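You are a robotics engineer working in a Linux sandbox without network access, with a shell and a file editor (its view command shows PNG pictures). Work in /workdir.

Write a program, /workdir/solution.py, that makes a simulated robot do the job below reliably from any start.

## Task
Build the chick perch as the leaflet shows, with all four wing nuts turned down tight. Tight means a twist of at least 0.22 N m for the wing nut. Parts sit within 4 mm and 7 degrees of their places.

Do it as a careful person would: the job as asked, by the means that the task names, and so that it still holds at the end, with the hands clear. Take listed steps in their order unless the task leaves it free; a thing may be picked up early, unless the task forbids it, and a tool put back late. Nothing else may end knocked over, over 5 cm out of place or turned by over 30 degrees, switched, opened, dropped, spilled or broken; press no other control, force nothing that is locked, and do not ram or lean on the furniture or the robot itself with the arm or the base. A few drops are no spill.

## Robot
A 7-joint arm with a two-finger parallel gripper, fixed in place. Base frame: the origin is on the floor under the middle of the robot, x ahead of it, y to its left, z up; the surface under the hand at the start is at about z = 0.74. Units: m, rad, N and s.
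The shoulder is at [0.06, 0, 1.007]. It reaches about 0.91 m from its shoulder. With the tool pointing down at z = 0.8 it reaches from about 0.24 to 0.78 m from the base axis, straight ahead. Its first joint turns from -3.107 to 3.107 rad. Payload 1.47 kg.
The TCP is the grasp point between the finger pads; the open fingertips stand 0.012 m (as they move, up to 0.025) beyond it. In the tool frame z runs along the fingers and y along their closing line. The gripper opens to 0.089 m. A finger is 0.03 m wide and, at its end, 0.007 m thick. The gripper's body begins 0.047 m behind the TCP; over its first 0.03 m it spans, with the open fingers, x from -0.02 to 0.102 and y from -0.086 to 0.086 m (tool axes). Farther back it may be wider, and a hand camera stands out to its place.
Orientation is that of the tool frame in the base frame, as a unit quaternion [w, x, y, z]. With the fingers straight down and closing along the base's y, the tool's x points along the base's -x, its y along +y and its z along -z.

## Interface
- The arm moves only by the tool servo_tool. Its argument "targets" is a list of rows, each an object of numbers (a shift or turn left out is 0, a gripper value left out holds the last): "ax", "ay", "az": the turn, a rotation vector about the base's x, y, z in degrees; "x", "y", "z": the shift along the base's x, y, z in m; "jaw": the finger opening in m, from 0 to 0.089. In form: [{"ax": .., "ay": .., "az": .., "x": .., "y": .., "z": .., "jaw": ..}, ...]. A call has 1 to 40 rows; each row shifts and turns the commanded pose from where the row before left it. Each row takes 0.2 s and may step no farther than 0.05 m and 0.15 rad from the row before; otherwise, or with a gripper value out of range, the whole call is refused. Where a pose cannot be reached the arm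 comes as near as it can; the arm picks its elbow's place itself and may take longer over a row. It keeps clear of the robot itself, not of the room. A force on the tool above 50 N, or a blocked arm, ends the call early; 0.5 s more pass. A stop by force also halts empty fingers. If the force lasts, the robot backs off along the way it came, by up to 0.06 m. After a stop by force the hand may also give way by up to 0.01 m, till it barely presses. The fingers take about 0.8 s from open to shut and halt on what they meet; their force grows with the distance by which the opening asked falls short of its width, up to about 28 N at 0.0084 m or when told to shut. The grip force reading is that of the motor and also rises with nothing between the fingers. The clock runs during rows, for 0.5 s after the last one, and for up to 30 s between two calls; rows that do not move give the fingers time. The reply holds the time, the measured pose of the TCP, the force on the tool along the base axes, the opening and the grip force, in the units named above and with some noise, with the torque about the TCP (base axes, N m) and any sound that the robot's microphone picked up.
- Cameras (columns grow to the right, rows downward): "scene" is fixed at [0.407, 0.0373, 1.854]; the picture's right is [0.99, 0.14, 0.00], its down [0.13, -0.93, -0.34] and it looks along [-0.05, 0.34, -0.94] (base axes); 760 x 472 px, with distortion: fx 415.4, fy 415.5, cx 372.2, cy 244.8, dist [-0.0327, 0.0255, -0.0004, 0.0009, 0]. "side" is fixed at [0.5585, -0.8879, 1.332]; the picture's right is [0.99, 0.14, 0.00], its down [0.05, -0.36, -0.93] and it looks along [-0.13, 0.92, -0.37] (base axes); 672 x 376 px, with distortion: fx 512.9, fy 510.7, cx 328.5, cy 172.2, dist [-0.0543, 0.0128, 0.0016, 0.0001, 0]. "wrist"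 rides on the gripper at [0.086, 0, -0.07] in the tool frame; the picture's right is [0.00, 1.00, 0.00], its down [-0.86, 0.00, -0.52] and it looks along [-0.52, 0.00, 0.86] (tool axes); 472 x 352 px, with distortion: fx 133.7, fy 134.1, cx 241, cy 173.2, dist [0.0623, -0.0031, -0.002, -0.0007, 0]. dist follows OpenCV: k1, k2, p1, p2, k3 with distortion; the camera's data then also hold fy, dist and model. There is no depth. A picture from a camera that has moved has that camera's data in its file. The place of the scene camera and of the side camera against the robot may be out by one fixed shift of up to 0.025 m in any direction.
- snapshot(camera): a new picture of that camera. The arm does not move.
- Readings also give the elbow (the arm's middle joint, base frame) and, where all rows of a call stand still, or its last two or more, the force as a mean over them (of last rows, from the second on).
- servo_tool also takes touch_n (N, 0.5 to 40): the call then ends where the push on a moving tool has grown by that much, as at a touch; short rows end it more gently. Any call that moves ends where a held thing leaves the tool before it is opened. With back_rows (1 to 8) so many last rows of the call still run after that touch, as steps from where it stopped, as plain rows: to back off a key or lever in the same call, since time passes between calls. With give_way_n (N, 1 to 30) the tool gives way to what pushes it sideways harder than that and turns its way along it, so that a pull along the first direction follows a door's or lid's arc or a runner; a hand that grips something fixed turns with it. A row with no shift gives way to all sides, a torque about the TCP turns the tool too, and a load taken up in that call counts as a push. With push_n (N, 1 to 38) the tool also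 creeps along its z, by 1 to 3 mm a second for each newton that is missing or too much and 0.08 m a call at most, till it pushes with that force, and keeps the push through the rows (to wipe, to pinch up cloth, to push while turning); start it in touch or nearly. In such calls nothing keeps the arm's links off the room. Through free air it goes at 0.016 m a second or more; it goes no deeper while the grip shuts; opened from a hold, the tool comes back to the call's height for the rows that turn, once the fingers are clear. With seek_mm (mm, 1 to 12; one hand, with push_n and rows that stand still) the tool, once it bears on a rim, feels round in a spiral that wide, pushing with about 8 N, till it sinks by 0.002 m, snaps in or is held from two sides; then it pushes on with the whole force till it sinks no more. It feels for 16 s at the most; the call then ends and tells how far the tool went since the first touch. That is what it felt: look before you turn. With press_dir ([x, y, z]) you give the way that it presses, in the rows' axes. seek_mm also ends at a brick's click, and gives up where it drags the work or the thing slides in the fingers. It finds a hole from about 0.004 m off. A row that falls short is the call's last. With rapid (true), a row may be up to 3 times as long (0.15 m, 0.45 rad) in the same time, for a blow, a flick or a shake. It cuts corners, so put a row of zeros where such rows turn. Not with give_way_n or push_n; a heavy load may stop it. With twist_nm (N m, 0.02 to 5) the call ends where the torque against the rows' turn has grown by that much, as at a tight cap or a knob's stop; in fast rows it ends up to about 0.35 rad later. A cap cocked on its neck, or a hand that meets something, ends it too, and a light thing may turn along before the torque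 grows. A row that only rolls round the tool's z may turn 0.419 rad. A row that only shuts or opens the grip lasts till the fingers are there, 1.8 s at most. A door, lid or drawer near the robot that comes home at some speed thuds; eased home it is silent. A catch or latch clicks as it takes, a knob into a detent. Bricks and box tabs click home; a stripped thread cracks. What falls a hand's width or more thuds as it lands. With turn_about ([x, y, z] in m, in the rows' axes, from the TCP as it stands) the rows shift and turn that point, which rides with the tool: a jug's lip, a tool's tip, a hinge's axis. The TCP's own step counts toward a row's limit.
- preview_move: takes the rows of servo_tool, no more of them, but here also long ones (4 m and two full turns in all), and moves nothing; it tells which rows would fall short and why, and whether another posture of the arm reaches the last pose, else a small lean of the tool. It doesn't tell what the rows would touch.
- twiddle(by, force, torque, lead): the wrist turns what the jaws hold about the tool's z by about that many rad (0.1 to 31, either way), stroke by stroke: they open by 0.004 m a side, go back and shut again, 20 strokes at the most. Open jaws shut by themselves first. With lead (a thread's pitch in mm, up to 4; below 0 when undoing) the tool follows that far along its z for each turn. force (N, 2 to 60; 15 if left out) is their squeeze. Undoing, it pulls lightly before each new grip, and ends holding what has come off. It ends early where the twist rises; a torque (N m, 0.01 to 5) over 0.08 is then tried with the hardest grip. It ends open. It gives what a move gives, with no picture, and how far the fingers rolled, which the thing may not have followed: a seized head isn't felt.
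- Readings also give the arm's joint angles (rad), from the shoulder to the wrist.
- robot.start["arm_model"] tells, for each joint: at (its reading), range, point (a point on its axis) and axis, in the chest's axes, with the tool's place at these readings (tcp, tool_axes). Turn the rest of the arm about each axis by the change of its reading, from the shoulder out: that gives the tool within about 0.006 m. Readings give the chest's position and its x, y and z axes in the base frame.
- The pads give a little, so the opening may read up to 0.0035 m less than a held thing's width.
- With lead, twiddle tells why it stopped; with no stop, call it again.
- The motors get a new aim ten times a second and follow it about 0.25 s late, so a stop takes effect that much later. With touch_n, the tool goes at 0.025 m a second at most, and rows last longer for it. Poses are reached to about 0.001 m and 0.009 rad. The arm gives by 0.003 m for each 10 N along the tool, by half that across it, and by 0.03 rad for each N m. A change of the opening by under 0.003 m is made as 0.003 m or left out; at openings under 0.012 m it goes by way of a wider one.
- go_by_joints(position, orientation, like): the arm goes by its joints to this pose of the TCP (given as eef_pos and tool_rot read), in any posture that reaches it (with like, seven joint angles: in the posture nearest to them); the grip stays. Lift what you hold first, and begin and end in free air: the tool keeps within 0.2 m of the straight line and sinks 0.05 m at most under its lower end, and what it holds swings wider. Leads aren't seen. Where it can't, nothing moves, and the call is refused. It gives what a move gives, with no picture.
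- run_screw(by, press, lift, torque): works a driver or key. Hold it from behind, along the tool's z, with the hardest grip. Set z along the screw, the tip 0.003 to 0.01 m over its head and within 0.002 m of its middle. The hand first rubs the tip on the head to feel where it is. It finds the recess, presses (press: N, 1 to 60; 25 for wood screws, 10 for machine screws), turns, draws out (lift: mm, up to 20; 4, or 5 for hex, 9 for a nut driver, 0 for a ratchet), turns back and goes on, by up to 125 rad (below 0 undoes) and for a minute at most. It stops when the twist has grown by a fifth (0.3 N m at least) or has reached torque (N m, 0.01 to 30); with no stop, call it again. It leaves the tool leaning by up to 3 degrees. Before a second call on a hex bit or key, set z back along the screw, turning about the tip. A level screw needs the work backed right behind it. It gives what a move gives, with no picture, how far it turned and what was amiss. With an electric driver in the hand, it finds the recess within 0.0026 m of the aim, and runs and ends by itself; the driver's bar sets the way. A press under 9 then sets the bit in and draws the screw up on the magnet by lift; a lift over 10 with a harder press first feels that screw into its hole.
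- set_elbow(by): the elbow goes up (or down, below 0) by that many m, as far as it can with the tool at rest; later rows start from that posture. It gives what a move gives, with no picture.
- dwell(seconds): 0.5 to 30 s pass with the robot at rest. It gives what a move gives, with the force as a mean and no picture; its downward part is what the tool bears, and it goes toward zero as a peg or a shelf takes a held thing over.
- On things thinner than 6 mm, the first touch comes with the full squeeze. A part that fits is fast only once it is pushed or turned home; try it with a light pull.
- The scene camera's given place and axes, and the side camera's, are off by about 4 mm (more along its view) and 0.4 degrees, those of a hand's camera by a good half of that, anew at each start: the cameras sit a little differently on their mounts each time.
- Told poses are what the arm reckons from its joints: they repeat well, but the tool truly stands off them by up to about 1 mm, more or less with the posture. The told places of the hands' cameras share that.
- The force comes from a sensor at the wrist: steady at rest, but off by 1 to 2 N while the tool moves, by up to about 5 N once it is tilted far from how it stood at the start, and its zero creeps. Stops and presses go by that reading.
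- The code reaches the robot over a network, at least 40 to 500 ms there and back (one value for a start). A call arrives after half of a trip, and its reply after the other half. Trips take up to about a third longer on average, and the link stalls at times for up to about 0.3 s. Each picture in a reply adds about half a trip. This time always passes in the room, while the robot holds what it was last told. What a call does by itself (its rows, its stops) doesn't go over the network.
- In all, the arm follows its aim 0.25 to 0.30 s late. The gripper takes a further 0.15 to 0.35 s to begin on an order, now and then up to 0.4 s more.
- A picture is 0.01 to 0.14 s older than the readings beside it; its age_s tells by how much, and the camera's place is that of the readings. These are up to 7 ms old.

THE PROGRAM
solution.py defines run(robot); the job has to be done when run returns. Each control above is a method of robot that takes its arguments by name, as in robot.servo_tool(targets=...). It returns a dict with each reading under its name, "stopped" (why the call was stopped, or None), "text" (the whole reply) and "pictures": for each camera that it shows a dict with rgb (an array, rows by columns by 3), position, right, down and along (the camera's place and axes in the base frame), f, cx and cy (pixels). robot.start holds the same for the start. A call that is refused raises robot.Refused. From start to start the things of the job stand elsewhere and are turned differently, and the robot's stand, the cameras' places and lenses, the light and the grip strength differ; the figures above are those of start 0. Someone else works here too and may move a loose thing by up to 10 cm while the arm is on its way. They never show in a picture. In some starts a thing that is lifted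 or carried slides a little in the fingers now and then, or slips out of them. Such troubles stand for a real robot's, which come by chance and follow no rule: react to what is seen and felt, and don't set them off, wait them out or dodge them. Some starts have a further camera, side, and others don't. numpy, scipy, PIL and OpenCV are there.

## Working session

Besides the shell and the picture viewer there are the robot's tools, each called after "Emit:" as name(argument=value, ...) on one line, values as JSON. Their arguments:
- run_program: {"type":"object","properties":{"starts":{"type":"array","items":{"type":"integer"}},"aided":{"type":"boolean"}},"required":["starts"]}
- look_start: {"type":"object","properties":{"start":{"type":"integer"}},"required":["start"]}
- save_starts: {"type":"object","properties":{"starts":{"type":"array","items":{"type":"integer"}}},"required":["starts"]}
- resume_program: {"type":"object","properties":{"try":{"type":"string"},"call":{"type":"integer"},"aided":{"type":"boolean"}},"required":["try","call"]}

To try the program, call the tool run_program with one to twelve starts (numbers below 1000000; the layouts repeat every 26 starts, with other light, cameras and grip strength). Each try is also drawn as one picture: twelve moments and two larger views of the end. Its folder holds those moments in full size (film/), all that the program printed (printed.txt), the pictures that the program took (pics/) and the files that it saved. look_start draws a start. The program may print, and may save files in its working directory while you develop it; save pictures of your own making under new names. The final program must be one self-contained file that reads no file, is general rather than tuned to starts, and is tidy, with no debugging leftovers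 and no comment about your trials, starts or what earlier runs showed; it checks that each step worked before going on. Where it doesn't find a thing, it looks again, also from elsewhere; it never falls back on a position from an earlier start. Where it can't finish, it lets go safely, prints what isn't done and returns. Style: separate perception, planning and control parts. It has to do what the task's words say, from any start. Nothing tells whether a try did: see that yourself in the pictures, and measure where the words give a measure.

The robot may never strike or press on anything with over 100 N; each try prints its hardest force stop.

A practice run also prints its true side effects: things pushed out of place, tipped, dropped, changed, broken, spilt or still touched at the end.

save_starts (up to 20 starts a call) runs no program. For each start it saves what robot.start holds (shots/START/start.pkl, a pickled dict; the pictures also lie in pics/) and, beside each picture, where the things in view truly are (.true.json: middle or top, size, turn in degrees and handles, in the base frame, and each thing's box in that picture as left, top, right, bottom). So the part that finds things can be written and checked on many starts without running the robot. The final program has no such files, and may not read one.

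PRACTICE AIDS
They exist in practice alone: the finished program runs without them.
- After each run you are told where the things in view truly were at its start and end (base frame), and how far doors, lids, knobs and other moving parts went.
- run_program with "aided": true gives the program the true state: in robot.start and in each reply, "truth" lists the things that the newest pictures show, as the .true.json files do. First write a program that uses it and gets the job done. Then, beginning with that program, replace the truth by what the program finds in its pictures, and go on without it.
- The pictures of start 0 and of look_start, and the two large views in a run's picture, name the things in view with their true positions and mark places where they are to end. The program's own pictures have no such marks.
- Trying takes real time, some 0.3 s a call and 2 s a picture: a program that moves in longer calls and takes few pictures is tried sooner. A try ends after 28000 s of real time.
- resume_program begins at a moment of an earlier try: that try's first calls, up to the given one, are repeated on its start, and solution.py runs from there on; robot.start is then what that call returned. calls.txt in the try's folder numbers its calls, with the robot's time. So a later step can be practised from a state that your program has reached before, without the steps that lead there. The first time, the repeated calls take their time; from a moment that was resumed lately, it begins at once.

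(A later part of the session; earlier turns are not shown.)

```bash
cd /workdir/dev; cat src/e_planning.py src/f_control.py
```

```text
# ======================================================================================
# Planning
# ======================================================================================

# A way to hold a kind of part. The hand twists about the part's axis and tilts about its own closing line (degrees);
# it aims at a height and a station along the part, which lie at a depth and an offset in the pads. Skews are
# further twists and leans that the closing pads straighten out. Earlier entries are better.
Hold = namedtuple("Hold", "height twists tilts depths offsets stations skews", defaults=[(0.0,), (0.0,), ((0, 0),)])
Grasp = namedtuple("Grasp", "tool opening grip width cost")

ALL_ROUND = tuple(range(0, 360, 15))
TILTS = (0, 15, -15, 30, -30, 42)
SKEWS = tuple((twist, lean) for lean in (0, 12, -12, 24, -24) for twist in (0, 20, -20))
RAIL_HOLD = Hold(0.011, (0, 180), (0, 12, -12, 24), (0.008, 0.005, 0.002), stations=(0.03, 0.0, -0.03))
RAIL_END_HOLD = RAIL_HOLD._replace(stations=(0.0, -0.05, 0.05, -0.09, 0.09, -0.12))
HOLDS = {                               # good for building a part in
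    PALE_RAIL: [RAIL_HOLD],
    STAINED_RAIL: [RAIL_HOLD],
    SPACER: [Hold(0.033, ALL_ROUND, TILTS, (0.012, 0.005), (0.0, -0.006))],
    PEG: [Hold(0.046, ALL_ROUND, TILTS, (0.01, 0.005), (0.0, -0.006, 0.006))],
    NUT: [Hold(0.008, (0, 180), (0,), (0.005,))],
    CUP: [Hold(0.037, ALL_ROUND, TILTS, (0.01, 0.006))],
    MIRROR: [Hold(0.074, (0, 180), TILTS, (0.012,))],
}
ROUGH_HOLDS = {                         # good enough for moving a part to a better place
    **HOLDS,
    PALE_RAIL: [RAIL_END_HOLD],
    STAINED_RAIL: [RAIL_END_HOLD],
    NUT: [Hold(0.008, (0, 180), TILTS, (0.005, 0.002), (0.0, -0.008, 0.008), skews=SKEWS[:3]),
          Hold(0.017, (0, 180), (*TILTS, 55), (0.005,), (0.0, -0.009, 0.009), (-0.012, 0.012), SKEWS),
          Hold(0.016, (90, 270), (*TILTS, 55), (0.006, 0.003), (0.0, -0.008, 0.008), skews=SKEWS[:3])],
}
SPARES = (0.008, 0.005, 0.003)          # room between each open finger and the part
ROLL_LIMIT = 160 * DEG
ROOMY = 0.006                           # more clearance than this is no better for a grasp
TIGHT = 0.0012
TRAVEL_ROOM = 0.015


def stretch(tool):
    """The way from the shoulder to the wrist for a tool pose."""
    axis = tool[:3, 2]
    flange = place_of(tool) - 0.247 * axis - SHOULDER
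    across = flange - (flange @ axis) * axis
    return flange - 0.076 * across / norm(across)


def in_reach(tool):
    wrist = stretch(tool)
    return norm(wrist) <= 0.632 and norm(wrist[:2]) >= 0.13 and abs(to_polar(tool)[3]) <= ROLL_LIMIT


def within_reach(polar):
    """The tool pose for a polar pose, drawn in or pushed out as far as the arm needs."""
    polar = np.array(polar)
    for _ in range(150):
        wrist = stretch(from_polar(polar))
        if norm(wrist) > 0.633:
            polar[0] -= 0.003
        elif norm(wrist[:2]) < 0.129 or polar[0] < 0.19:
            polar[0] += 0.003
        else:
            break
    return from_polar(polar)


def room(tool, points, things):
    """How far points that ride on the tool stay from the things and the table."""
    points = apply(tool, points)
    return min(distances(points, things).min(), points[:, 2].min() - TABLE)


def clear_above(tool, points, things):
    """The tool pose, raised as far as it takes for the points on it to be clear."""
    for rise in np.arange(0, 0.2, 0.01):
        raised = within_reach(to_polar(shift(z=rise) @ tool))
        if room(raised, points, things) > 0.01:
            break
    return raised


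def crowding(clearance):
    return 3 * (max(0.0, ROOMY - clearance) / ROOMY) ** 2


def width_between(pads, thing):
    """How far the fingers must open for a thing; pads is the pose of the middle between their tips."""
    points = apply(inv(pads) @ thing.pose, thing.shape.skin)
    return 2 * np.abs(points[(abs(points[:, 0]) < 0.02) & (points[:, 2] < 0.001), 1]).max()


def grasps(thing, holds, things):
    """The clear ways to take a thing, the best first."""
    options = []
    for rank, hold in enumerate(holds):
        for twist, tilt, (skew, lean), *choices in product(
                hold.twists, hold.tilts, hold.skews, *map(enumerate, (hold.depths, hold.offsets, hold.stations))):
            ranks, (depth, offset, station) = zip(*choices)
            aim, within = thing.pose @ turn(z=twist * DEG) @ shift(station, 0, hold.height), shift(-offset, 0, depth)
            pads = aim @ hand_down((0, 0, 0), skew * DEG, tilt * DEG) @ turn(x=lean * DEG) @ within
            if abs(pads[2, 1]) < 0.12 + abs(lean * DEG) and pads[2, 2] < -0.55 and in_reach(pads @ shift(z=-0.024)):
                angles = abs(tilt) + abs(skew) + 3 * abs(lean) + np.arccos(-pads[2, 2]) / DEG
                cost = angles / 40 + 0.4 * (rank + sum(ranks)) + 0.1 * abs(to_polar(pads)[3])
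                options.append((cost, len(options), pads, aim @ hand_down((0, 0, 0), 0, tilt * DEG) @ within))
    ready = []
    for cost, index, pads, square in sorted(options):
        while ready and ready[0][0] <= cost:
            yield heappop(ready)[2]
        width = width_between(square, thing)
        back = shift(z=-fingertip(width))
        for spare in SPARES:
            opening = round(width_between(pads, thing) + 2 * spare, 3)
            points = apply(pads @ back, hand_skin(opening))
            lowest = min(points[:, 2].min(), apply(pads @ back, hand_skin(round(width, 3)))[:, 2].min())
            if lowest > TABLE + TIGHT and (clearance := distances(points, things).min()) > TIGHT:
                total = cost + crowding(min(spare, clearance))
                grasp = Grasp(pads @ back, opening, inv(square @ back) @ thing.pose, width, total)
                heappush(ready, (total, (index, spare), grasp))
    while ready:
        yield heappop(ready)[2]


def seating(grip, width, seats, things):
    """Of the poses that a held thing may take, the one that suits the hand best, or None."""
    options = []
    for seat in seats:
        tool = seat @ inv(grip)
        if tool[2, 2] < -0.55 and in_reach(tool) and in_reach(shift(z=0.06) @ tool):
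            points = apply(tool, hand_skin(round(width + 2 * SPARES[1], 3)))
            clearance = distances(points, things).min()
            if clearance > TIGHT and points[:, 2].min() > TABLE:
                options.append((crowding(clearance / 2) + 0.1 * abs(to_polar(tool)[3]), len(options), seat))
    return min(options)[2] if options else None


def transfer(thing, holds, seats, things, shunned=()):
    """The best grasp from which a thing can also be put onto one of the seats, or None."""
    tried = set()
    for grasp in grasps(thing, holds, things):
        if any(norm(grasp.tool - tool) < 0.3 for tool in shunned):
            continue
        kind = tuple(np.round(grasp.grip[:3, 2:] if len(seats) > 4 else grasp.grip[:3], 3).ravel())
        if kind not in tried and seating(grasp.grip, grasp.width, seats, things) is not None:
            return grasp
        tried.add(kind)
    return None


def travel(start, end, points, things):
    """A clear way for points on the tool: up, round the robot and down, as lists of poses."""
    def leg(first, last):
        count = int(np.ceil(abs(last - first) / [0.03, 0.05, 0.03, 0.11, 0.09, 0.09] - 0.05).max())
        return [within_reach(first + (last - first) * step / count) for step in range(1, count + 1)]

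    first, last, best = to_polar(start), to_polar(end), None
    needed = [min(TRAVEL_ROOM, room(start, points, things)) - 0.001, TRAVEL_ROOM,
              min(TRAVEL_ROOM, room(end, points, things)) - 0.001]
    for height in np.arange(max(first[2], last[2]), 1.17, 0.02):
        out, back = (np.array([*polar[:2], height, *polar[3:]]) for polar in (first, last))
        legs = [leg(first, out), leg(out, back), leg(back, last)]
        lack = max((least - room(pose, points, things) for poses, least in zip(legs, needed) for pose in poses), default=0)
        if best is None or lack < best[0]:
            best = lack, legs
        if lack <= 0:
            break
    legs = [poses for poses in best[1] if poses] or [[end]]
    legs[-1][-1] = end
    return legs


def viewpoint(eye, points, things):
    """A clear tool pose that brings the camera as near as may be to eye, or None."""
    options = []
    tilts = (28, 10) if eye[2] > TABLE + 0.22 else (10, 28)
    for tilt, roll in product(tilts, (0, -45, 45, -90, 90)):
        wish = hand_down(eye, azimuth(eye) + roll * DEG, tilt * DEG) @ inv(CAMERA)
        for rise in np.arange(0, 0.2, 0.02):
            tool = within_reach(to_polar(shift(z=rise) @ wish))
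            if room(tool, points, things) > TRAVEL_ROOM:
                miss = norm(place_of(tool @ CAMERA) - eye)
                options.append((miss + 0.0002 * abs(roll) + 0.0005 * abs(tilt - tilts[0]), len(options), tool))
                break
        if options and min(options)[0] < 0.006:
            break
    return min(options)[2] if options else None


def survey_eyes(scene, height=0.26, spacing=0.17):
    """Places for the camera that cover the table as far as the arm reaches, to and fro."""
    eyes = []
    for lap, radius in enumerate((0.31, 0.47, 0.63, 0.78)):
        for bearing in np.arange(-1.4, 2.8, spacing / radius)[::(-1) ** lap]:
            eye = np.array([*SHOULDER[:2] + radius * np.array([np.cos(bearing), np.sin(bearing)]), TABLE + height])
            if scene.within_table(eye) > -0.01 and distances(eye[None] - 0.2 * UP, scene.things, 0.1)[0] > -0.02:
                eyes.append(eye)
    return eyes


def free_spot(scene, thing):
    """An upright pose for a thing on a free part of the table that the hand reaches well."""
    spots = [standing(*SHOULDER[:2], bearing) @ standing(radius, 0, twist, 0)
             for radius, bearing, twist in product(np.arange(0.3, 0.63, 0.02), np.arange(-1.4, 2.8, 0.04), (0, 0.8, -0.8))]
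    spine = np.linspace(-1, 1, 9)[:, None] * [thing.shape.radius, 0, 0]
    spots = [pose for pose in spots if scene.within_table(apply(pose, spine)).min() > 0.04]
    clear = distances(np.vstack([apply(pose, spine) for pose in spots]), scene.without(thing), 0.07)
    errands = norm([place_of(pose) - thing.place for pose in spots], axis=1)
    return spots[np.argmax(clear.reshape(len(spots), -1).min(1) - 0.02 * errands)]


def spun(seat, twists):
    return [seat @ turn(z=twist * DEG) for twist in twists]


def spiral(reach):
    """Steps on the arm's grid round a middle, the nearest first."""
    steps = [np.array(step, float) for step in product(range(-reach, reach + 1), repeat=2)]
    return sorted((step for step in steps if 0 < norm(step) < reach + 0.5), key=lambda step: (norm(step), np.arctan2(*step)))


# ======================================================================================
# Control
# ======================================================================================

GRID = 0.00104                          # the arm comes to rest in steps of about this length
SLACK = np.repeat([0.0006, 0.33 * DEG], 3)      # so it stands at most this far from its commanded pose
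STILL = np.zeros(6)


class Setback(Exception):
    """A step did not work out this time."""


class Arm:
    """The arm, its gripper and its camera. tool is the measured pose and aim the commanded one."""

    def __init__(self, robot):
        self.robot = robot
        self.mount = np.eye(4)
        self.note(robot.start)

    def note(self, reply, aim=None):
        w, x, y, z = reply["tool_rot"]
        self.tool = shift(*reply["eef_pos"])
        self.tool[:3, :3] = Rotation.from_quat([x, y, z, w]).as_matrix()
        self.aim = self.tool if aim is None else stepped(self.tool, np.clip(step_between(self.tool, aim), -SLACK, SLACK))
        self.gap = reply["finger_gap"]
        self.force = np.array(reply.get("mean force", reply["contact_force"]))
        self.torque = np.array(reply["wrist_torque"])
        self.joints = np.array(reply["joint angles"])
        self.stopped = bool(reply["stopped"])

    @property
    def height(self):
        return self.tool[2, 3]

    def send(self, rows, **options):
        """Runs rows, each a step or an opening of the fingers; False if something stopped them."""
        for first in range(0, len(rows), 40):
            targets, aim = [], self.aim
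            for row in rows[first:first + 40]:
                if np.ndim(row):
                    targets.append(dict(zip(("x", "y", "z", "ax", "ay", "az"), (row * np.repeat([1, 1 / DEG], 3)).tolist())))
                    aim = stepped(aim, row)
                else:
                    targets.append({"jaw": float(min(row, WIDE_OPEN))})
            self.note(self.robot.servo_tool(targets=targets, **options), aim)
            if self.stopped:
                return False
        return True

    def follow(self, *legs):
        """Goes through lists of poses, with a pause at the end of each."""
        rows, last = [], self.aim
        for poses in legs:
            for goal in poses:
                for pose in line(last, goal):
                    rows.append(step_between(last, pose))
                    last = pose
            rows += [STILL] * 2
        return self.send(rows)

    def settle(self, goal):
        """Closes what small gap is left to a goal."""
        for _ in range(2):
            step = step_between(self.aim, goal)
            if (abs(step) > SLACK / 3).any():
                self.send([*pieces(step, 0.015, 0.06), STILL])

    def feel(self, way, touch, pace=0.002):
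        """Moves straight along way until the push has grown by touch; False if it did."""
        return self.send(pieces(np.r_[way, 0, 0, 0], pace), touch_n=touch)

    def lower_to(self, height, touch, pace=0.002):
        return self.feel(min(height - self.aim[2, 3], 0) * UP, touch, pace)

    def rolling(self, angle, pace=0.4):
        """The rows that roll a downward tool, anticlockwise from above."""
        return pieces(np.r_[0, 0, 0, angle * UP], swing=pace)

    def rest(self):
        """Stands still for a steady reading of the force and the torque."""
        self.send([STILL] * 3)

    def unwind(self):
        """Goes to a high pose in the posture that has the elbow up and the wrist unrolled."""
        self.send([WIDE_OPEN, *pieces(np.r_[max(0.0, 1.09 - self.height) * UP, 0, 0, 0])])
        bearing = azimuth(place_of(self.tool))
        goal = from_polar([0.4, bearing, 1.09, 0, 0, 0])
        x, y, z, w = Rotation.from_matrix(goal[:3, :3]).as_quat()
        self.note(self.robot.go_by_joints(position=place_of(goal).tolist(), orientation=[w, x, y, z],
                                          like=[bearing, -0.2, 0, 1.9, 0, 1.4, 0]))

    def raise_elbow(self):
        """Brings an elbow that has drifted sideways back over the arm."""
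        if abs(self.joints[2]) > 0.5:
            self.note(self.robot.set_elbow(by=0.1), self.aim)

    def look(self):
        return View(self.robot.snapshot(camera="wrist")["pictures"]["wrist"], self.tool, self.gap, self.mount)
```

```bash
cd /workdir/dev; cat src/g_job.py; cat harness.py
```

```text
# ======================================================================================
# The job
# ======================================================================================

ATTEMPTS = 6
TIGHT_TWIST = 0.4
CLEAR_OF_WINGS, ROUND_THE_HUB = 0.048, 0.021            # openings of the fingers about a wing nut
WING_LAG = 33 * DEG                                     # how far pads round the hub turn before they meet the wings


class Worker:
    """Finds, fetches and carries parts; what it holds rides on the tool at self.grip."""

    def __init__(self, robot):
        self.arm, self.scene = Arm(robot), Scene()
        self.held, self.grip, self.width = None, None, None

    # ---------------------------------------------------------------- moving

    def outline(self):
        """Points on the hand and on what it holds, in the tool frame."""
        hand = hand_skin(round(self.arm.gap, 3))
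        return np.vstack([hand, apply(self.grip, self.held.shape.skin)]) if self.held else hand

    def obstacles(self):
        return self.scene.without(self.held)

    def go(self, goal):
        """Takes the tool to a pose by a clear way."""
        arm = self.arm
        for _ in range(3):
            free = arm.follow(*travel(arm.aim, goal, self.outline(), self.obstacles()))
            self.check_hold()
            if not free:
                break
            arm.raise_elbow()
            if (abs(step_between(arm.tool, goal)) < 6 * SLACK).all():
                return
        raise Setback("the arm does not get to its goal")

    def open_to(self, opening):
        """Sets the empty fingers, after rising to where they have room for it."""
        arm = self.arm
        if abs(opening - arm.gap) > 0.003:
            sweep = np.vstack([hand_skin(round(gap, 3)) for gap in np.linspace(arm.gap, opening, 3)])
            tool = clear_above(arm.aim, sweep, self.obstacles())
            if tool[2, 3] > arm.aim[2, 3] + 0.005:
                arm.follow([tool])
            arm.send([opening])

    def check_hold(self):
        if self.held:
            self.held.pose = self.arm.tool @ self.grip
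            if self.arm.gap < max(0.001, self.width / 4):
                self.lose()

    def lose(self):
        thing, self.held = self.held, None
        thing.pose = standing(*thing.place[:2])
        thing.lost = True
        raise Setback(f"the {thing.shape.name} slipped out of the fingers")

    # ---------------------------------------------------------------- looking

    def look_from(self, eye):
        """A view from as near to eye as the camera gets."""
        if not self.held:
            self.open_to(WIDE_OPEN)
        tool = viewpoint(eye, self.outline(), self.obstacles())
        if tool is not None:
            self.go(tool)
        return self.arm.look()

    def look_round(self):
        """Views of the whole table from high above."""
        bearings = np.arange(-40, 111, 30) * DEG
        views = []
        for bearing in bearings[::1 if azimuth(place_of(self.arm.tool)) < bearings.mean() else -1]:
            self.go(from_polar([0.42, bearing, 1.09, 0, 0, -30 * DEG]))
            views.append(self.arm.look())
        return views

    def survey(self):
        """Finds the table, the base and all the parts, and learns the camera's true mount from the base."""
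        scene = self.scene
        self.arm.unwind()
        views = self.look_round()
        scene.trace_table(views)
        for shape in (BASE, LEAFLET):
            found = scene.sightings(shape, views, scene.middle, 0.7, scene.things)
            if found:
                scene.add(shape, found[0].pose)
        scene.base = next((thing for thing in scene.things if thing.shape is BASE), None)
        if scene.base is None:
            raise Setback("the base is not to be seen")
        scene.move_base(fit(BASE, scene.base.pose, views, [], (0.01, 0.01, 0, 0, 0, 0.05), (5, 4, 3, 2)).pose)
        close = []
        for roll, tilt in ((-140, 0), (-70, 0), (0, 25), (70, 0), (140, 0)):
            self.go(hand_down(scene.base.place + 0.2 * UP, azimuth(scene.base.place) + roll * DEG, tilt * DEG))
            close.append(self.arm.look())
        close += [self.look_from(eye) for eye in survey_eyes(scene)]
        scene.move_base(fit(BASE, scene.base.pose, close, [], (0.01, 0.01, 0.001, 0, 0, 0.05),
                            (5, 4, 3, 2, 1.5, 1.5), calibrate=True).pose)
        self.arm.mount = inv(close[0].told) @ close[0].camera
        for view in views:
            view.camera = view.told @ self.arm.mount
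        scene.take_stock(views + close)

    def look_again(self, thing):
        """Checks from close by where a loose thing stands, and hunts for it if it is gone."""
        scene = self.scene
        for height, span in ((0.115, 0.02), (0.25, 0.2)):
            if not thing.lost or span > 0.1:
                view = self.look_from(thing.place + (thing.shape.height + height + 0.9 * thing.shape.radius) * UP)
                found = scene.sightings(thing.shape, [view], thing.place, span, scene.without(thing))
                if found:
                    pose = found[0].pose
                    if thing.shape in (CUP, MIRROR):        # these keep the way they face in the holder
                        pose = standing(*place_of(pose)[:2], yaw_of(thing.pose), pose[2, 3])
                    thing.pose, thing.lost = pose, False
                    return view if span < 0.1 else self.look_again(thing)
        raise Setback(f"the {thing.shape.name} is not to be seen")

    def sight_base(self, views, about):
        """Brings the base's pose up to date, most exactly round a point."""
        scene = self.scene
        pose, score = fit(BASE, scene.base.pose, views, scene.without(scene.base),
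                          (0.002, 0.002, 0.0006, 0, 0, 0.012), pivot=shift(*about))
        scene.move_base(pose)

    def sight_held(self, view):
        """Brings the held thing's pose in the hand up to date."""
        thing = self.held
        spread = (0.0005, 0.0002, 0.003, 0, 0, 0)
        if thing.shape.radius > 0.1:
            spread = (0.001, 0.0004, 0.003, 0.005, 0.03, 0.005)
        pose, score = fit(thing.shape, view.tool @ self.grip, [view], [], spread, (5, 3, 2, 1.5), pivot=view.tool)
        self.grip = inv(view.tool) @ pose
        thing.pose = pose

    # ---------------------------------------------------------------- taking and letting go

    def take(self, thing, holds, seats):
        """Picks a thing up so that it can be put onto one of the seats; False if there is no such grasp."""
        arm, scene = self.arm, self.scene
        views = [self.look_again(thing)]
        grasp = transfer(thing, holds, seats, scene.without(thing), thing.shunned)
        if grasp is None:
            return False
        above = thing.place[2] + thing.shape.height + 0.008 - apply(grasp.tool, hand_skin(grasp.opening))[:, 2].min()
        self.open_to(grasp.opening)
        self.go(within_reach(to_polar(shift(z=above) @ grasp.tool)))
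        views.append(arm.look())
        before = thing.pose
        thing.pose = refined(thing.shape, before, views, scene.without(thing)).pose
        if not shows(thing, views[-1], scene.without(thing)):
            thing.pose, thing.lost = before, True
            raise Setback(f"the {thing.shape.name} is no longer where it was")
        goal = thing.pose @ inv(before) @ grasp.tool
        arm.settle(shift(z=arm.aim[2, 3] - goal[2, 3]) @ goal)
        retreat = pieces(np.r_[above * UP, 0, 0, 0], 0.01)
        if not any(arm.lower_to(goal[2, 3], 4, 0.003) for _ in range(2)) and arm.height > goal[2, 3] + 0.002:
            thing.shunned.append(grasp.tool)
            arm.send(retreat)
            raise Setback(f"the hand met something on its way to the {thing.shape.name}")
        arm.send([0.0])
        if not -0.005 < arm.gap - grasp.width < 0.003 or arm.gap < 0.001:
            thing.shunned.append(grasp.tool)
            arm.send([grasp.opening, *retreat])
            raise Setback(f"the fingers did not close well on the {thing.shape.name}")
        miss = apply(inv(arm.tool), place_of(goal))         # the pads make up for it only along their closing line
        self.held, self.width, self.grip = thing, grasp.width, shift(miss[0], 0, miss[2]) @ grasp.grip
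        arm.feel(0.025 * UP, 8, 0.005)
        self.check_hold()
        return True

    def let_go(self):
        """Opens the fingers a little and lifts them off the thing."""
        arm, thing = self.arm, self.held
        thing.pose, self.held = arm.tool @ self.grip, None
        arm.send([arm.gap + 2 * SPARES[1] + 0.001])
        top = apply(thing.pose, thing.shape.skin)[:, 2].max()
        arm.feel(max(0.005, top + 0.012 - apply(arm.tool, self.outline())[:, 2].min()) * UP, 5, 0.005)

    def set_down(self):
        """Stands the held thing on a free part of the table."""
        thing = self.held
        spot = free_spot(self.scene, thing)
        seat = seating(self.grip, self.width, spun(spot, twists_of(thing.shape)), self.obstacles())
        tool = (spot if seat is None else seat) @ inv(self.grip)
        self.go(shift(z=0.02) @ tool)
        self.arm.lower_to(tool[2, 3] - 0.008, 3)
        self.let_go()
        thing.pose = standing(*thing.place[:2], yaw_of(thing.pose))

    def fetch(self, shape, seats):
        """Picks up the handiest loose part of a kind; one that is hard to get at is first moved."""
        scene = self.scene
        if not scene.loose(shape):
            raise Setback(f"no {shape.name} is to be seen")

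        def effort(thing):
            grasp = transfer(thing, HOLDS[shape], seats, scene.without(thing), thing.shunned)
            return 20 * thing.lost + (10 if grasp is None else grasp.cost)

        thing = min(scene.loose(shape), key=effort)
        if not self.take(thing, HOLDS[shape], seats):
            if not self.take(thing, ROUGH_HOLDS[shape], spun(free_spot(scene, thing), twists_of(shape))):
                thing.shunned.clear()
                raise Setback(f"the {shape.name} cannot be got at")
            self.set_down()
            thing.shunned.clear()
            if not self.take(thing, HOLDS[shape], seats):
                raise Setback(f"the {shape.name} cannot be taken squarely")


def twists_of(shape):
    return (0, 180) if shape.radius > 0.1 else ALL_ROUND


class Builder(Worker):
    """Carries out the leaflet's steps."""

    def present(self, shape, owner, seat, twists, mouth):
        """Fetches a part and holds it just over the mouth that lies so high above its seat on the owner.

        Gives the part's pose at the seat.
        """
        arm, scene = self.arm, self.scene
        if not self.held:
            self.fetch(shape, spun(owner.pose @ seat, twists))
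        chosen = seating(self.grip, self.width, spun(owner.pose @ seat, twists), self.obstacles())
        if chosen is None:
            raise Setback(f"the {shape.name} cannot be brought to its place")
        seat = inv(owner.pose) @ chosen
        views = []
        for rise, back in ((0.035, 0.05), (0.007, 0.0)):
            tool = shift(z=mouth + rise) @ owner.pose @ seat @ inv(self.grip)
            self.go(clear_above(shift(*-back * tool[:2, 0]) @ tool, self.outline(), self.obstacles()) if back else tool)
            views.append(arm.look())
            self.check_hold()
            self.sight_held(views[-1])
            self.sight_base(views, apply(owner.pose, place_of(seat)))
            if owner is not scene.base:
                owner.pose = fit(owner.shape, owner.pose, views, scene.without(owner), (0.002, 0.001, 0.0003, 0, 0, 0.005),
                                 (3, 2, 1.5), pivot=owner.pose @ shift(*place_of(seat))).pose
        return owner.pose @ seat

    def hover(self, pose, point=(0, 0, 0), lift=0.0):
        """Lifts the held thing a little and sets it over a pose, most exactly at a point of it."""
        arm = self.arm
        tool = pose @ inv(self.grip)
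        tool[2, 3] = arm.aim[2, 3] + lift
        if lift:
            arm.follow([shift(z=lift) @ arm.aim], [tool])
        arm.settle(tool)
        lever = apply(self.grip, point)
        arm.settle(shift(*((tool - arm.tool)[:2, :3] @ lever)) @ tool)

    def work_in(self, seat, touch, near=0.004):
        """Lowers the held thing to its seat, and feels round for the way on wherever it is held up."""
        arm = self.arm
        floor = (seat @ inv(self.grip))[2, 3]
        aim, least, lift = seat, np.inf, 0.0
        while True:
            self.hover(aim, lift=lift)
            arm.lower_to(floor - 0.003, touch)
            if near < arm.height - floor < least - 0.004:
                arm.lower_to(floor - 0.003, touch + 2, 0.001)
            self.check_hold()
            left = arm.height - floor
            if left <= near:
                return
            if left < least - 0.004:
                middle, least, steps = aim, left, iter(spiral(3))
            step, lift = next(steps, None), 0.003
            if step is None:
                raise Setback(f"the {self.held.shape.name} does not go in")
            aim = shift(*step * GRID) @ middle

    def confirm(self, thing, seat):
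        """Looks whether a thing that was let go sits at its seat, and if so counts it as built in."""
        view = self.arm.look()
        pose, score = fit(thing.shape, seat, [view], self.scene.without(thing), (0.0015, 0.0015, 0.003, 0, 0, 0.01))
        thing.pose, thing.loose = shift(z=seat[2, 3] - pose[2, 3]) @ pose, False
        self.scene.built.append(thing)

    def lay_pale_rail(self):
        seat = self.present(PALE_RAIL, self.scene.base, standing(NOTCH_X, 0, 90 * DEG, NOTCH_Z), (0, 180),
                            RUNNER_Z - NOTCH_Z)
        thing = self.held
        self.work_in(seat, 3)
        self.let_go()
        self.confirm(thing, seat)

    def set_peg(self, side):
        arm = self.arm
        rail = self.scene.built_in(PALE_RAIL, NOTCH_X)
        hole = side * HOLE_Y * np.sign(rail.pose[:3, 0] @ self.scene.base.pose[:3, 1])
        early = 0.007
        seat = self.present(PEG, rail, shift(hole, 0, RAIL_Z - PEG_HEAD + early), ALL_ROUND, PEG_HEAD - early)
        thing = self.held
        self.work_in(shift(z=0.019) @ seat, 5)
        seat[:2, 3] = apply(self.scene.base.pose, [NOTCH_X, side * HOLE_Y, 0])[:2]
        self.work_in(shift(z=0.002) @ seat, 5, 0.005)
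        self.let_go()
        seat = shift(z=-early) @ seat
        top = apply(seat, [0, 0, PEG.height])
        press = hand_down(top + fingertip(0.0) * UP, yaw_of(arm.tool))
        arm.send([0.0, *pieces(step_between(arm.aim, shift(z=0.02) @ press), 0.01)])
        arm.lower_to(press[2, 3] - 0.006, 14)
        proud = arm.height - press[2, 3]
        arm.send([*pieces(np.r_[0.02 * UP, 0, 0, 0], 0.01), 0.04])
        self.confirm(thing, seat)
        if proud > 0.003:
            raise Setback("the peg stands proud")

    def set_spacer(self, x, side, level):
        foot = RUNNER_Z + level * SPACER_Z
        early = max(0.0, BOLT_TOP[x] - foot - 0.088)
        seat = self.present(SPACER, self.scene.base, shift(x, side * HOLE_Y, foot + early), ALL_ROUND,
                            BOLT_TOP[x] - foot - early)
        thing = self.held
        self.work_in(seat, 3, 0.006)
        self.let_go()
        self.confirm(thing, shift(z=-early) @ seat)

    def hang_rail(self, x, level):
        arm = self.arm
        foot = RUNNER_Z + level * SPACER_Z
        mouth = BOLT_TOP[x] - foot
        seat = self.present(STAINED_RAIL, self.scene.base, standing(x, 0, 90 * DEG, foot), (0, 180), mouth + 0.002)
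        thing = self.held
        first = np.array([HOLE_Y * np.sign(self.grip[0, 0]), 0, 0])     # the hole on the camera's side goes on first
        pitch = turn(y=1.5 * DEG * np.sign(first[0]))
        aim, point, steps = seat @ pitch, first, iter(spiral(3))
        middle, floor, lift = aim, (seat @ inv(self.grip))[2, 3], 0.0
        unloaded = arm.torque
        while True:
            self.hover(aim, point, lift)
            arm.lower_to(floor + 0.01, 3)
            self.check_hold()
            if arm.height < floor + 0.013:
                break
            if point is first:
                arm.send([np.r_[-GRID * UP, 0, 0, 0], STILL, STILL])
                if (arm.torque - unloaded) @ np.cross(seat[:3, :3] @ first, UP) < 0:
                    middle, point, steps = aim, -first, iter(spiral(3))
            step, lift = next(steps, None), 0.003
            if step is None:
                raise Setback("the rail does not go over the bolts")
            along, across = (seat[:2, :2].T @ step) * GRID
            if point is first:
                aim = shift(*step * GRID) @ middle
            else:
                aim = middle @ shift(along) @ shift(*first) @ turn(z=-across / (2 * first[0])) @ shift(*-first)
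        self.work_in(aim @ inv(pitch), 5)
        self.let_go()
        self.confirm(thing, seat)

    def start_nut(self, seat):
        """Turns the held nut onto its bolt until a light pull no longer lifts it."""
        arm = self.arm
        floor = (seat @ inv(self.grip))[2, 3]
        for step in [np.zeros(2), *spiral(1)]:
            self.hover(shift(*step * 1.5 * GRID) @ seat)
            arm.rest()
            pulled = arm.force[2] - 1.2
            arm.lower_to(floor - 0.006, 3)
            arm.send(arm.rolling(-230 * DEG), push_n=4)
            for way, touch in ((0.003, 6), (0.004, 2.5)):
                arm.feel(way * UP, touch, 0.001)
                arm.rest()
                self.check_hold()
                if arm.force[2] < pulled:
                    return
            arm.send(arm.rolling(230 * DEG))
        raise Setback("the wing nut does not take the thread")

    def screw_nut(self, x, side, level):
        arm, scene = self.arm, self.scene
        rail_top = RUNNER_Z + level * SPACER_Z + RAIL_Z
        bolt = shift(x, side * HOLE_Y, BOLT_TOP[x])
        self.fetch(NUT, spun(scene.base.pose @ bolt, ALL_ROUND))
        heading = azimuth(apply(scene.base.pose, place_of(bolt))) + 150 * DEG
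        twist = heading - yaw_of(scene.base.pose @ inv(self.grip))
        seat = self.present(NUT, scene.base, bolt, (twist / DEG,), 0.0)
        thing = self.held
        self.start_nut(seat)
        thing.pose, thing.loose, self.held = arm.tool @ self.grip, False, None
        scene.built.append(thing)
        centre = np.r_[place_of(seat)[:2], scene.base.place[2] + rail_top + 0.003 + fingertip(0.016)]
        arm.send([CLEAR_OF_WINGS])
        arm.settle(hand_down(centre, yaw_of(arm.aim)))
        back = np.pi
        for _ in range(16):
            if not arm.send([CLEAR_OF_WINGS, *arm.rolling(back), STILL, ROUND_THE_HUB, *arm.rolling(-np.pi - WING_LAG)],
                            twist_nm=0.15):
                break
            back = np.pi + WING_LAG
        else:
            raise Setback("the wing nut does not come to its seat")
        arm.send([CLEAR_OF_WINGS, *arm.rolling(WING_LAG), STILL, 0.0])
        arm.send(arm.rolling(-60 * DEG, 2 * DEG), twist_nm=TIGHT_TWIST)
        arm.send([CLEAR_OF_WINGS])
        thing.pose = standing(*centre[:2], yaw_of(arm.tool), scene.base.place[2] + rail_top)
        arm.feel(0.03 * UP, 5, 0.005)

    def plug(self, shape, x, twists):
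        scene = self.scene
        rail = scene.built_in(STAINED_RAIL, x)
        seat = inv(rail.pose) @ standing(*rail.place[:2], yaw_of(scene.base.pose), rail.place[2] + RAIL_Z - STUB)
        seat = self.present(shape, rail, seat, twists, STUB)
        thing = self.held
        self.work_in(seat, 4)
        self.let_go()
        self.confirm(thing, seat)

    def steps(self):
        """The leaflet's steps in their order, as what each does and how."""
        sides = ((-1, "right"), (1, "left"))
        rows = ((FRONT_X, 1, "front"), (REAR_X, 2, "rear"))
        yield "find the kit", self.survey
        yield "lay the pale rail in the notches", self.lay_pale_rail
        for side, hand in sides:
            yield f"set the {hand} peg", partial(self.set_peg, side)
        for (x, level, name), (side, hand) in product(
                ((REAR_X, 0, "first rear"), (FRONT_X, 0, "front"), (REAR_X, 1, "second rear")), sides):
            yield f"put the {name} {hand} spacer on its bolt", partial(self.set_spacer, x, side, level)
        for x, level, name in rows:
            yield f"put the {name} stained rail on its bolts", partial(self.hang_rail, x, level)
        for (x, level, name), (side, hand) in product(rows, sides):
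            yield f"turn the {name} {hand} wing nut down tight", partial(self.screw_nut, x, side, level)
        yield "put the cup in the front rail", partial(self.plug, CUP, FRONT_X, (0, 90, 180, 270))
        yield "put the mirror in the rear rail", partial(self.plug, MIRROR, REAR_X, (-90,))

    def attempt(self, step):
        """Tries a step several times; gives what last went wrong, or None once it has worked."""
        for _ in range(ATTEMPTS):
            try:
                return step()
            except Setback as setback:
                trouble = setback
                self.recover()
        return trouble

    def recover(self):
        if self.held:
            self.arm.feel(0.04 * UP, 6)
            self.set_down()

    def withdraw(self):
        polar = to_polar(self.arm.tool)
        self.go(within_reach([0.35, polar[1], 1.09, 0, 0, 0]))


def run(robot):
    builder = Builder(robot)
    steps = list(builder.steps())
    for index, (name, step) in enumerate(steps):
        trouble = builder.attempt(step)
        if trouble:
            print(f"Stopped: {trouble}. Not done: " + "; ".join(name for name, _ in steps[index:]) + ".")
            break
    else:
        print("The chick perch is built.")
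    builder.withdraw()


# ---- test harness (not part of the program) ----
import pickle as _pk, time as _time, traceback as _tb
np.set_printoptions(precision=1, suppress=True, linewidth=200)
_log = open('log.txt', 'w'); _vf = open('views.pkl', 'wb'); _S = dict(n=0, calls=0, truth=[], b=None, clock=0)
_NAMES = {'spacer': 'round spacer', 'peg': 'wooden peg', 'cup': 'treat cup', 'mirror': 'small mirror'}
def L(*a): print(*a, file=_log, flush=True)
def _true(shape, pose):
    c = apply(pose, [0, 0, shape.height / 2]); n = _NAMES.get(shape.name, shape.name)
    ts = [t for t in _S['truth'] if t['name'] == n]
    if not ts: return ''
    t = min(ts, key=lambda t: norm(np.array(t['centre']) - c)); e = (c - t['centre']) * 1e3
    if norm(e) > 60: return 'notruth'
    dy = (yaw_of(pose) / DEG - t['yaw'] + 90) % 180 - 90 if shape.period else 0
    return f"err{e} yaw{dy:.1f} tilt{t['tilt']}"
class _Proxy:
    def __init__(s, r): s.r = r; s.start = r.start; s.Refused = r.Refused
    def __getattr__(s, name):
        def call(**kw):
            r = getattr(s.r, name)(**kw); _S['calls'] += 1
            if 'truth' in r and name == 'snapshot': _S['truth'] = r['truth']
            if 'eef_pos' in r:
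                _S['clock'] = r['clock']
                rows = kw.get('targets', []); tot = np.array([sum(x.get(k, 0) for x in rows) for k in ('x', 'y', 'z', 'az')]) * [1e3, 1e3, 1e3, 1]
                L('      #%d' % _S['calls'], name[:5], len(rows), tot, [x['jaw'] for x in rows if 'jaw' in x] or '', {k: v for k, v in kw.items() if k != 'targets'} or '',
                  '->', np.array(r['eef_pos']) * 1e3, 'F', r.get('mean force', r['contact_force']), 'T', r['wrist_torque'], 'g', r['finger_gap'], 'q', np.round(np.array(r['joint angles'])[[0, 1, 2, 4, 6]] / DEG).astype(int),
                  str(r['stopped'] or '')[:60], ' | '.join(l[:90] for l in r['text'].split('\n') if 'sound' in l or 'heard' in l or 'short' in l))
            if name == 'snapshot':
                p = dict(r['pictures']['wrist']); p['rgb'] = cv2.imencode('.png', p['rgb'])[1]; b = _S['b']
                _pk.dump(dict(pic=p, tool=b.arm.tool, gap=b.arm.gap, mount=b.arm.mount, truth=r.get('truth'), call=_S['calls'],
                              things=[(t.shape.name, t.pose, t.loose) for t in b.scene.things], held=b.held and (b.held.shape.name, b.grip)), _vf); _vf.flush()
                L('    view', _S['n'], '#%d' % _S['calls']); _S['n'] += 1
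            return r
        return call
_fit = fit
def fit(shape, pose, views, things, spread, *a, **k):
    r = _fit(shape, pose, views, things, spread, *a, **k); piv = k.get('pivot'); piv = pose if piv is None else piv
    d = inv(piv) @ r.pose @ inv(pose) @ piv
    L('    fit', shape.name, len(views), 'score %.2f' % r.score, 'moved', place_of(d) * 1e3, turn_between(np.eye(4), d) / DEG, _true(shape, r.pose))
    return r
_sightings = Scene.sightings
def _s2(self, shape, *a, **k):
    r = _sightings(self, shape, *a, **k); L('    spot', shape.name, [round(float(x.score), 2) for x in r[:8]]); return r
Scene.sightings = _s2
def _wrap(cls, name):
    f = getattr(cls, name)
    def g(self, *a, **k):
        L('  >', name, *[getattr(x, 'name', None) or getattr(getattr(x, 'shape', None), 'name', '') for x in a], 't=%.0f' % _S['clock'])
        try: return f(self, *a, **k)
        except Setback as e:
            if not getattr(e, 'told', 0): e.told = 1; L('!! SETBACK', e); print('#%d' % _S['calls'], name, e)
            raise
    setattr(cls, name, g)
for _n in ('take', 'let_go', 'set_down', 'look_again', 'present', 'work_in', 'confirm', 'start_nut', 'survey', 'lay_pale_rail', 'set_peg', 'set_spacer', 'hang_rail', 'screw_nut', 'plug'):
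    if hasattr(Builder, _n): _wrap(Builder, _n)
_transfer = transfer
def transfer(*a, **k):
    g = _transfer(*a, **k)
    if g is not None: L('    grasp cost %.1f open %.0f lean %.0f' % (g.cost, g.opening * 1e3, np.arccos(min(1, -g.tool[2, 2])) / DEG))
    return g
_binit = Builder.__init__
def _b2(self, robot): _binit(self, robot); _S['b'] = self
Builder.__init__ = _b2
_run = run
def run(robot):
    t0 = _time.process_time()
    try: _run(_Proxy(robot))
    except Exception: L(_tb.format_exc()); print(_tb.format_exc()[-700:])
    print('cpu %.0f s, views %d, calls %d' % (_time.process_time() - t0, _S['n'], _S['calls']))
```

View /workdir/start0/pics/000_scene.png

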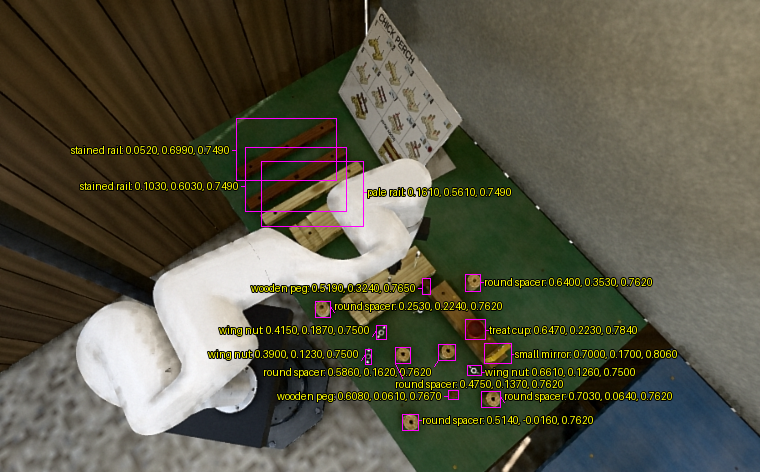

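```bash
cd /workdir; ls; ls dev; ls tries 2>/dev/null | tail -20; cat dev/ed.py dev/lg.sh dev/vw.py dev/vis.py dev/sm.py; nproc; free -g
```

```text
dev
pics
runs
shots
solution.py
start0
v
build.sh
cal.pkl
core0.py
e1.py
ed.py
ev1.py
ev2.py
geo1.py
geo2.py
geo3.py
harness.py
lay.py
lg.sh
p1.npy
pl1.py
pl2.py
sm.py
sol.py
src
src_bak1
t.py
t1.py
t2.py
t3.py
t4.py
t5.py
t6.py
t7.py
util.py
vis.py
vw.py
xlib.py
def sub(f,old,new,n=1):
    p='/workdir/dev/'+(f if f.endswith('.py') else 'src/'+{'a':'a_geometry','b':'b_models','c':'c_perception','d':'d_scene','e':'e_planning','f':'f_control','g':'g_job','h':'h_steps'}[f]+'.py'); s=open(p).read()
    if isinstance(old,tuple):
        i=s.index(old[0]); j=s.index(old[1],i+1) if old[1] else len(s); s=s[:i]+new+s[j:]
    else:
        assert s.count(old)>=1,('missing',old); assert n==0 or s.count(old)==n,('count',s.count(old),old); s=s.replace(old,new)
    open(p,'w').write(s)
#!/bin/bash
# lg.sh run step n from to
awk "/> $2/{f++} f==$3" /workdir/runs/$1*/log.txt | sed -E 's/^ +//; s/servo //; s/stopped in.*/STOP/; s/ q \[.*\]//; s/ +/ /g; s/\[ /[/g; s/\{|\}|'"'"'//g; s/touch_n: /t/; s/, / /g; s/-?0\. /0 /g; s/-?0\.\]/0]/g' | sed -n "$4,$5p" | cut -c1-150
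from vis import *
import glob,sys
SH={s.name:s for s in (BASE,PALE_RAIL,STAINED_RAIL,SPACER,PEG,NUT,CUP,MIRROR,HOLDER,LEAFLET,ROBOT_FOOT)}
def recs(run):
    f=open(glob.glob(f'/workdir/runs/{run}*/views.pkl')[0],'rb'); out=[]
    while True:
        try: out.append(pickle.load(f))
        except EOFError: return out
def view(r,mount=None):
    p=dict(r['pic']); p['rgb']=cv2.imdecode(p['rgb'],1)
    return View(p,r['tool'],r['gap'],r['mount'] if mount is None else mount)
def edges(shape,pose,v,others=()):
    m=match_edges(shape,pose,v,list(others),2); return None if m is None else m[0]
def full(r,s=2,mark=True):
    v=view(r); im=cv2.resize(np.clip(v.image[:275]*1.25,0,255).astype(np.uint8),None,fx=s,fy=s,interpolation=cv2.INTER_CUBIC)
    if mark:
        th=[(SH[n],p) for n,p,l in r['things'] if n not in('robot','leaflet')]
        for sh,p in th:
            e=edges(sh,p,v,[t for t in th if t[1] is not p])
            if e is not None:
                for u in v.project(e): cv2.circle(im,tuple(((u+.5)*s-.5).round().astype(int)),0,(255,0,255),-1)
    return im
if __name__=='__main__':
    R=recs(sys.argv[1]); n=list(map(int,sys.argv[2:]))
    save('a',grid([full(R[i],2 if len(n)<=2 else 1.5 if len(n)<=6 else 1) for i in n],1 if len(n)==1 else 2 if len(n)<=6 else 3))
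from util import survey,SS,save,loadpic
from sol import *
import pickle
def mosaic(V,z,B,xr,yr,cell):
    for v in V:
        for k in range(3): v.cues['c%d'%k]=np.clip(v.image[...,k],0,255).astype(np.uint8)
    c=apply(B,[np.mean(xr),np.mean(yr),0]); R=np.hypot(xr[1]-xr[0],yr[1]-yr[0])/2; st=np.arange(-R,R,cell)
    im=np.dstack([from_above(V,'c%d'%k,z,c[0]+st,c[1]+st)[0] for k in range(3)])*255
    X,Y=np.meshgrid(np.arange(xr[1],xr[0],-cell),np.arange(yr[1],yr[0],-cell),indexing='ij'); P=apply(B,np.dstack([X,Y,0*X]))
    return np.clip(sample(im.astype(np.float32),(P[...,:2]-c[:2]+R)/cell)*1.3,0,255).astype(np.uint8)
def crop(v,P,w=60,s=5,pts=None):
    c=v.project(np.array(P))-w/2
    im=cv2.warpAffine(np.clip(v.image*1.3,0,255).astype(np.uint8),np.array([[s,0,-c[0]*s],[0,s,-c[1]*s]],float),(w*s,w*s),flags=cv2.INTER_CUBIC)
    if pts is not None:
        for u in v.project(pts): cv2.circle(im,tuple(((u-c)*s).round().astype(int)),1,(255,0,255),-1)
    return im
def grid(ims,n):
    while len(ims)%n: ims.append(ims[0]*0)
    return np.vstack([np.hstack(ims[i:i+n]) for i in range(0,len(ims),n)])
import sys,re,glob
# per-step calls and probes
for d in sorted(glob.glob(f'/workdir/runs/{sys.argv[1]}*')):
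    L=open(d+'/log.txt').read().split('\n'); out=[]; cur=None; n=0
    for l in L:
        m=re.match(r'  > (survey|lay_pale_rail|set_peg|set_spacer|hang_rail|screw_nut|plug)',l)
        if m: cur=[{'survey':'S','lay_pale_rail':'pale','set_peg':'peg','set_spacer':'sp','hang_rail':'rail','screw_nut':'nut','plug':'plug'}[m.group(1)],0,0,'']; out.append(cur)
        if l.startswith('      #') and cur:
            cur[1]+=1
            if 'touch_n' in l and 'stopped in' in l: cur[2]+=1
        if l.startswith('!!') and cur: cur[3]='!'
    print(d.split('/')[-1],' '.join(f"{a}{c}/{t}{e}" for a,c,t,e in out))
2
               total        used        free      shared  buff/cache   available
Mem:               3           0           3           0           0           3
Swap:              0           0           0
```

```bash
cd /workdir/runs; ls; for d in 02[1-4]*; do echo "== $d"; grep -n "SETBACK" $d/log.txt | cut -c1-110 | head -8; done
```

```text
003_start10
004_start7
005_start20
006_start20
007_start20
008_start20
009_start20
010_start20
011_start20
012_start20
013_start20
014_start20
015_start20
016_start20
017_start20
018_start6
019_start0
019_start101
019_start11
019_start121
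019_start19
019_start28
019_start35
019_start44
019_start65
019_start76
020_start6
021_start6
022_start6
023_start1
023_start20
024_start132
024_start133
024_start134
024_start135
024_start137
024_start138
024_start143
024_start150
== 021_start6
1213:!! SETBACK the rail does not go over the bolts
1925:!! SETBACK the cup does not go in
== 022_start6
== 023_start1
698:!! SETBACK the wing nut is no longer where it was
716:!! SETBACK the arm does not get to its goal
== 023_start20
118:!! SETBACK the hand met something on its way to the pale rail
130:!! SETBACK the pale rail is not to be seen
142:!! SETBACK the pale rail is not to be seen
154:!! SETBACK the pale rail is not to be seen
166:!! SETBACK the pale rail is not to be seen
178:!! SETBACK the pale rail is not to be seen
== 024_start132
500:!! SETBACK the stained rail is no longer where it was
695:!! SETBACK the rail does not go over the bolts
== 024_start133
306:!! SETBACK the spacer slipped out of the fingers
491:!! SETBACK the spacer is not to be seen
500:!! SETBACK the spacer is not to be seen
509:!! SETBACK the spacer is not to be seen
518:!! SETBACK the spacer is not to be seen
527:!! SETBACK the spacer is not to be seen
536:!! SETBACK the spacer is not to be seen
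== 024_start134
847:!! SETBACK the wing nut slipped out of the fingers
857:!! SETBACK the wing nut is not to be seen
865:!! SETBACK the wing nut is not to be seen
873:!! SETBACK the wing nut is not to be seen
880:!! SETBACK the wing nut is not to be seen
887:!! SETBACK the wing nut is not to be seen
== 024_start135
135:!! SETBACK no pale rail is to be seen
138:!! SETBACK no pale rail is to be seen
141:!! SETBACK no pale rail is to be seen
144:!! SETBACK no pale rail is to be seen
147:!! SETBACK no pale rail is to be seen
150:!! SETBACK no pale rail is to be seen
== 024_start137
120:!! SETBACK no pale rail is to be seen
123:!! SETBACK no pale rail is to be seen
126:!! SETBACK no pale rail is to be seen
129:!! SETBACK no pale rail is to be seen
132:!! SETBACK no pale rail is to be seen
135:!! SETBACK no pale rail is to be seen
== 024_start138
599:!! SETBACK the wing nut slipped out of the fingers
== 024_start143
316:!! SETBACK the spacer slipped out of the fingers
528:!! SETBACK the spacer is not to be seen
537:!! SETBACK the spacer is not to be seen
546:!! SETBACK the spacer is not to be seen
555:!! SETBACK the spacer is not to be seen
564:!! SETBACK the spacer is not to be seen
573:!! SETBACK the spacer is not to be seen
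== 024_start150
196:!! SETBACK the hand met something on its way to the peggrep: 022_start6/log.txt: No such file or directory
```

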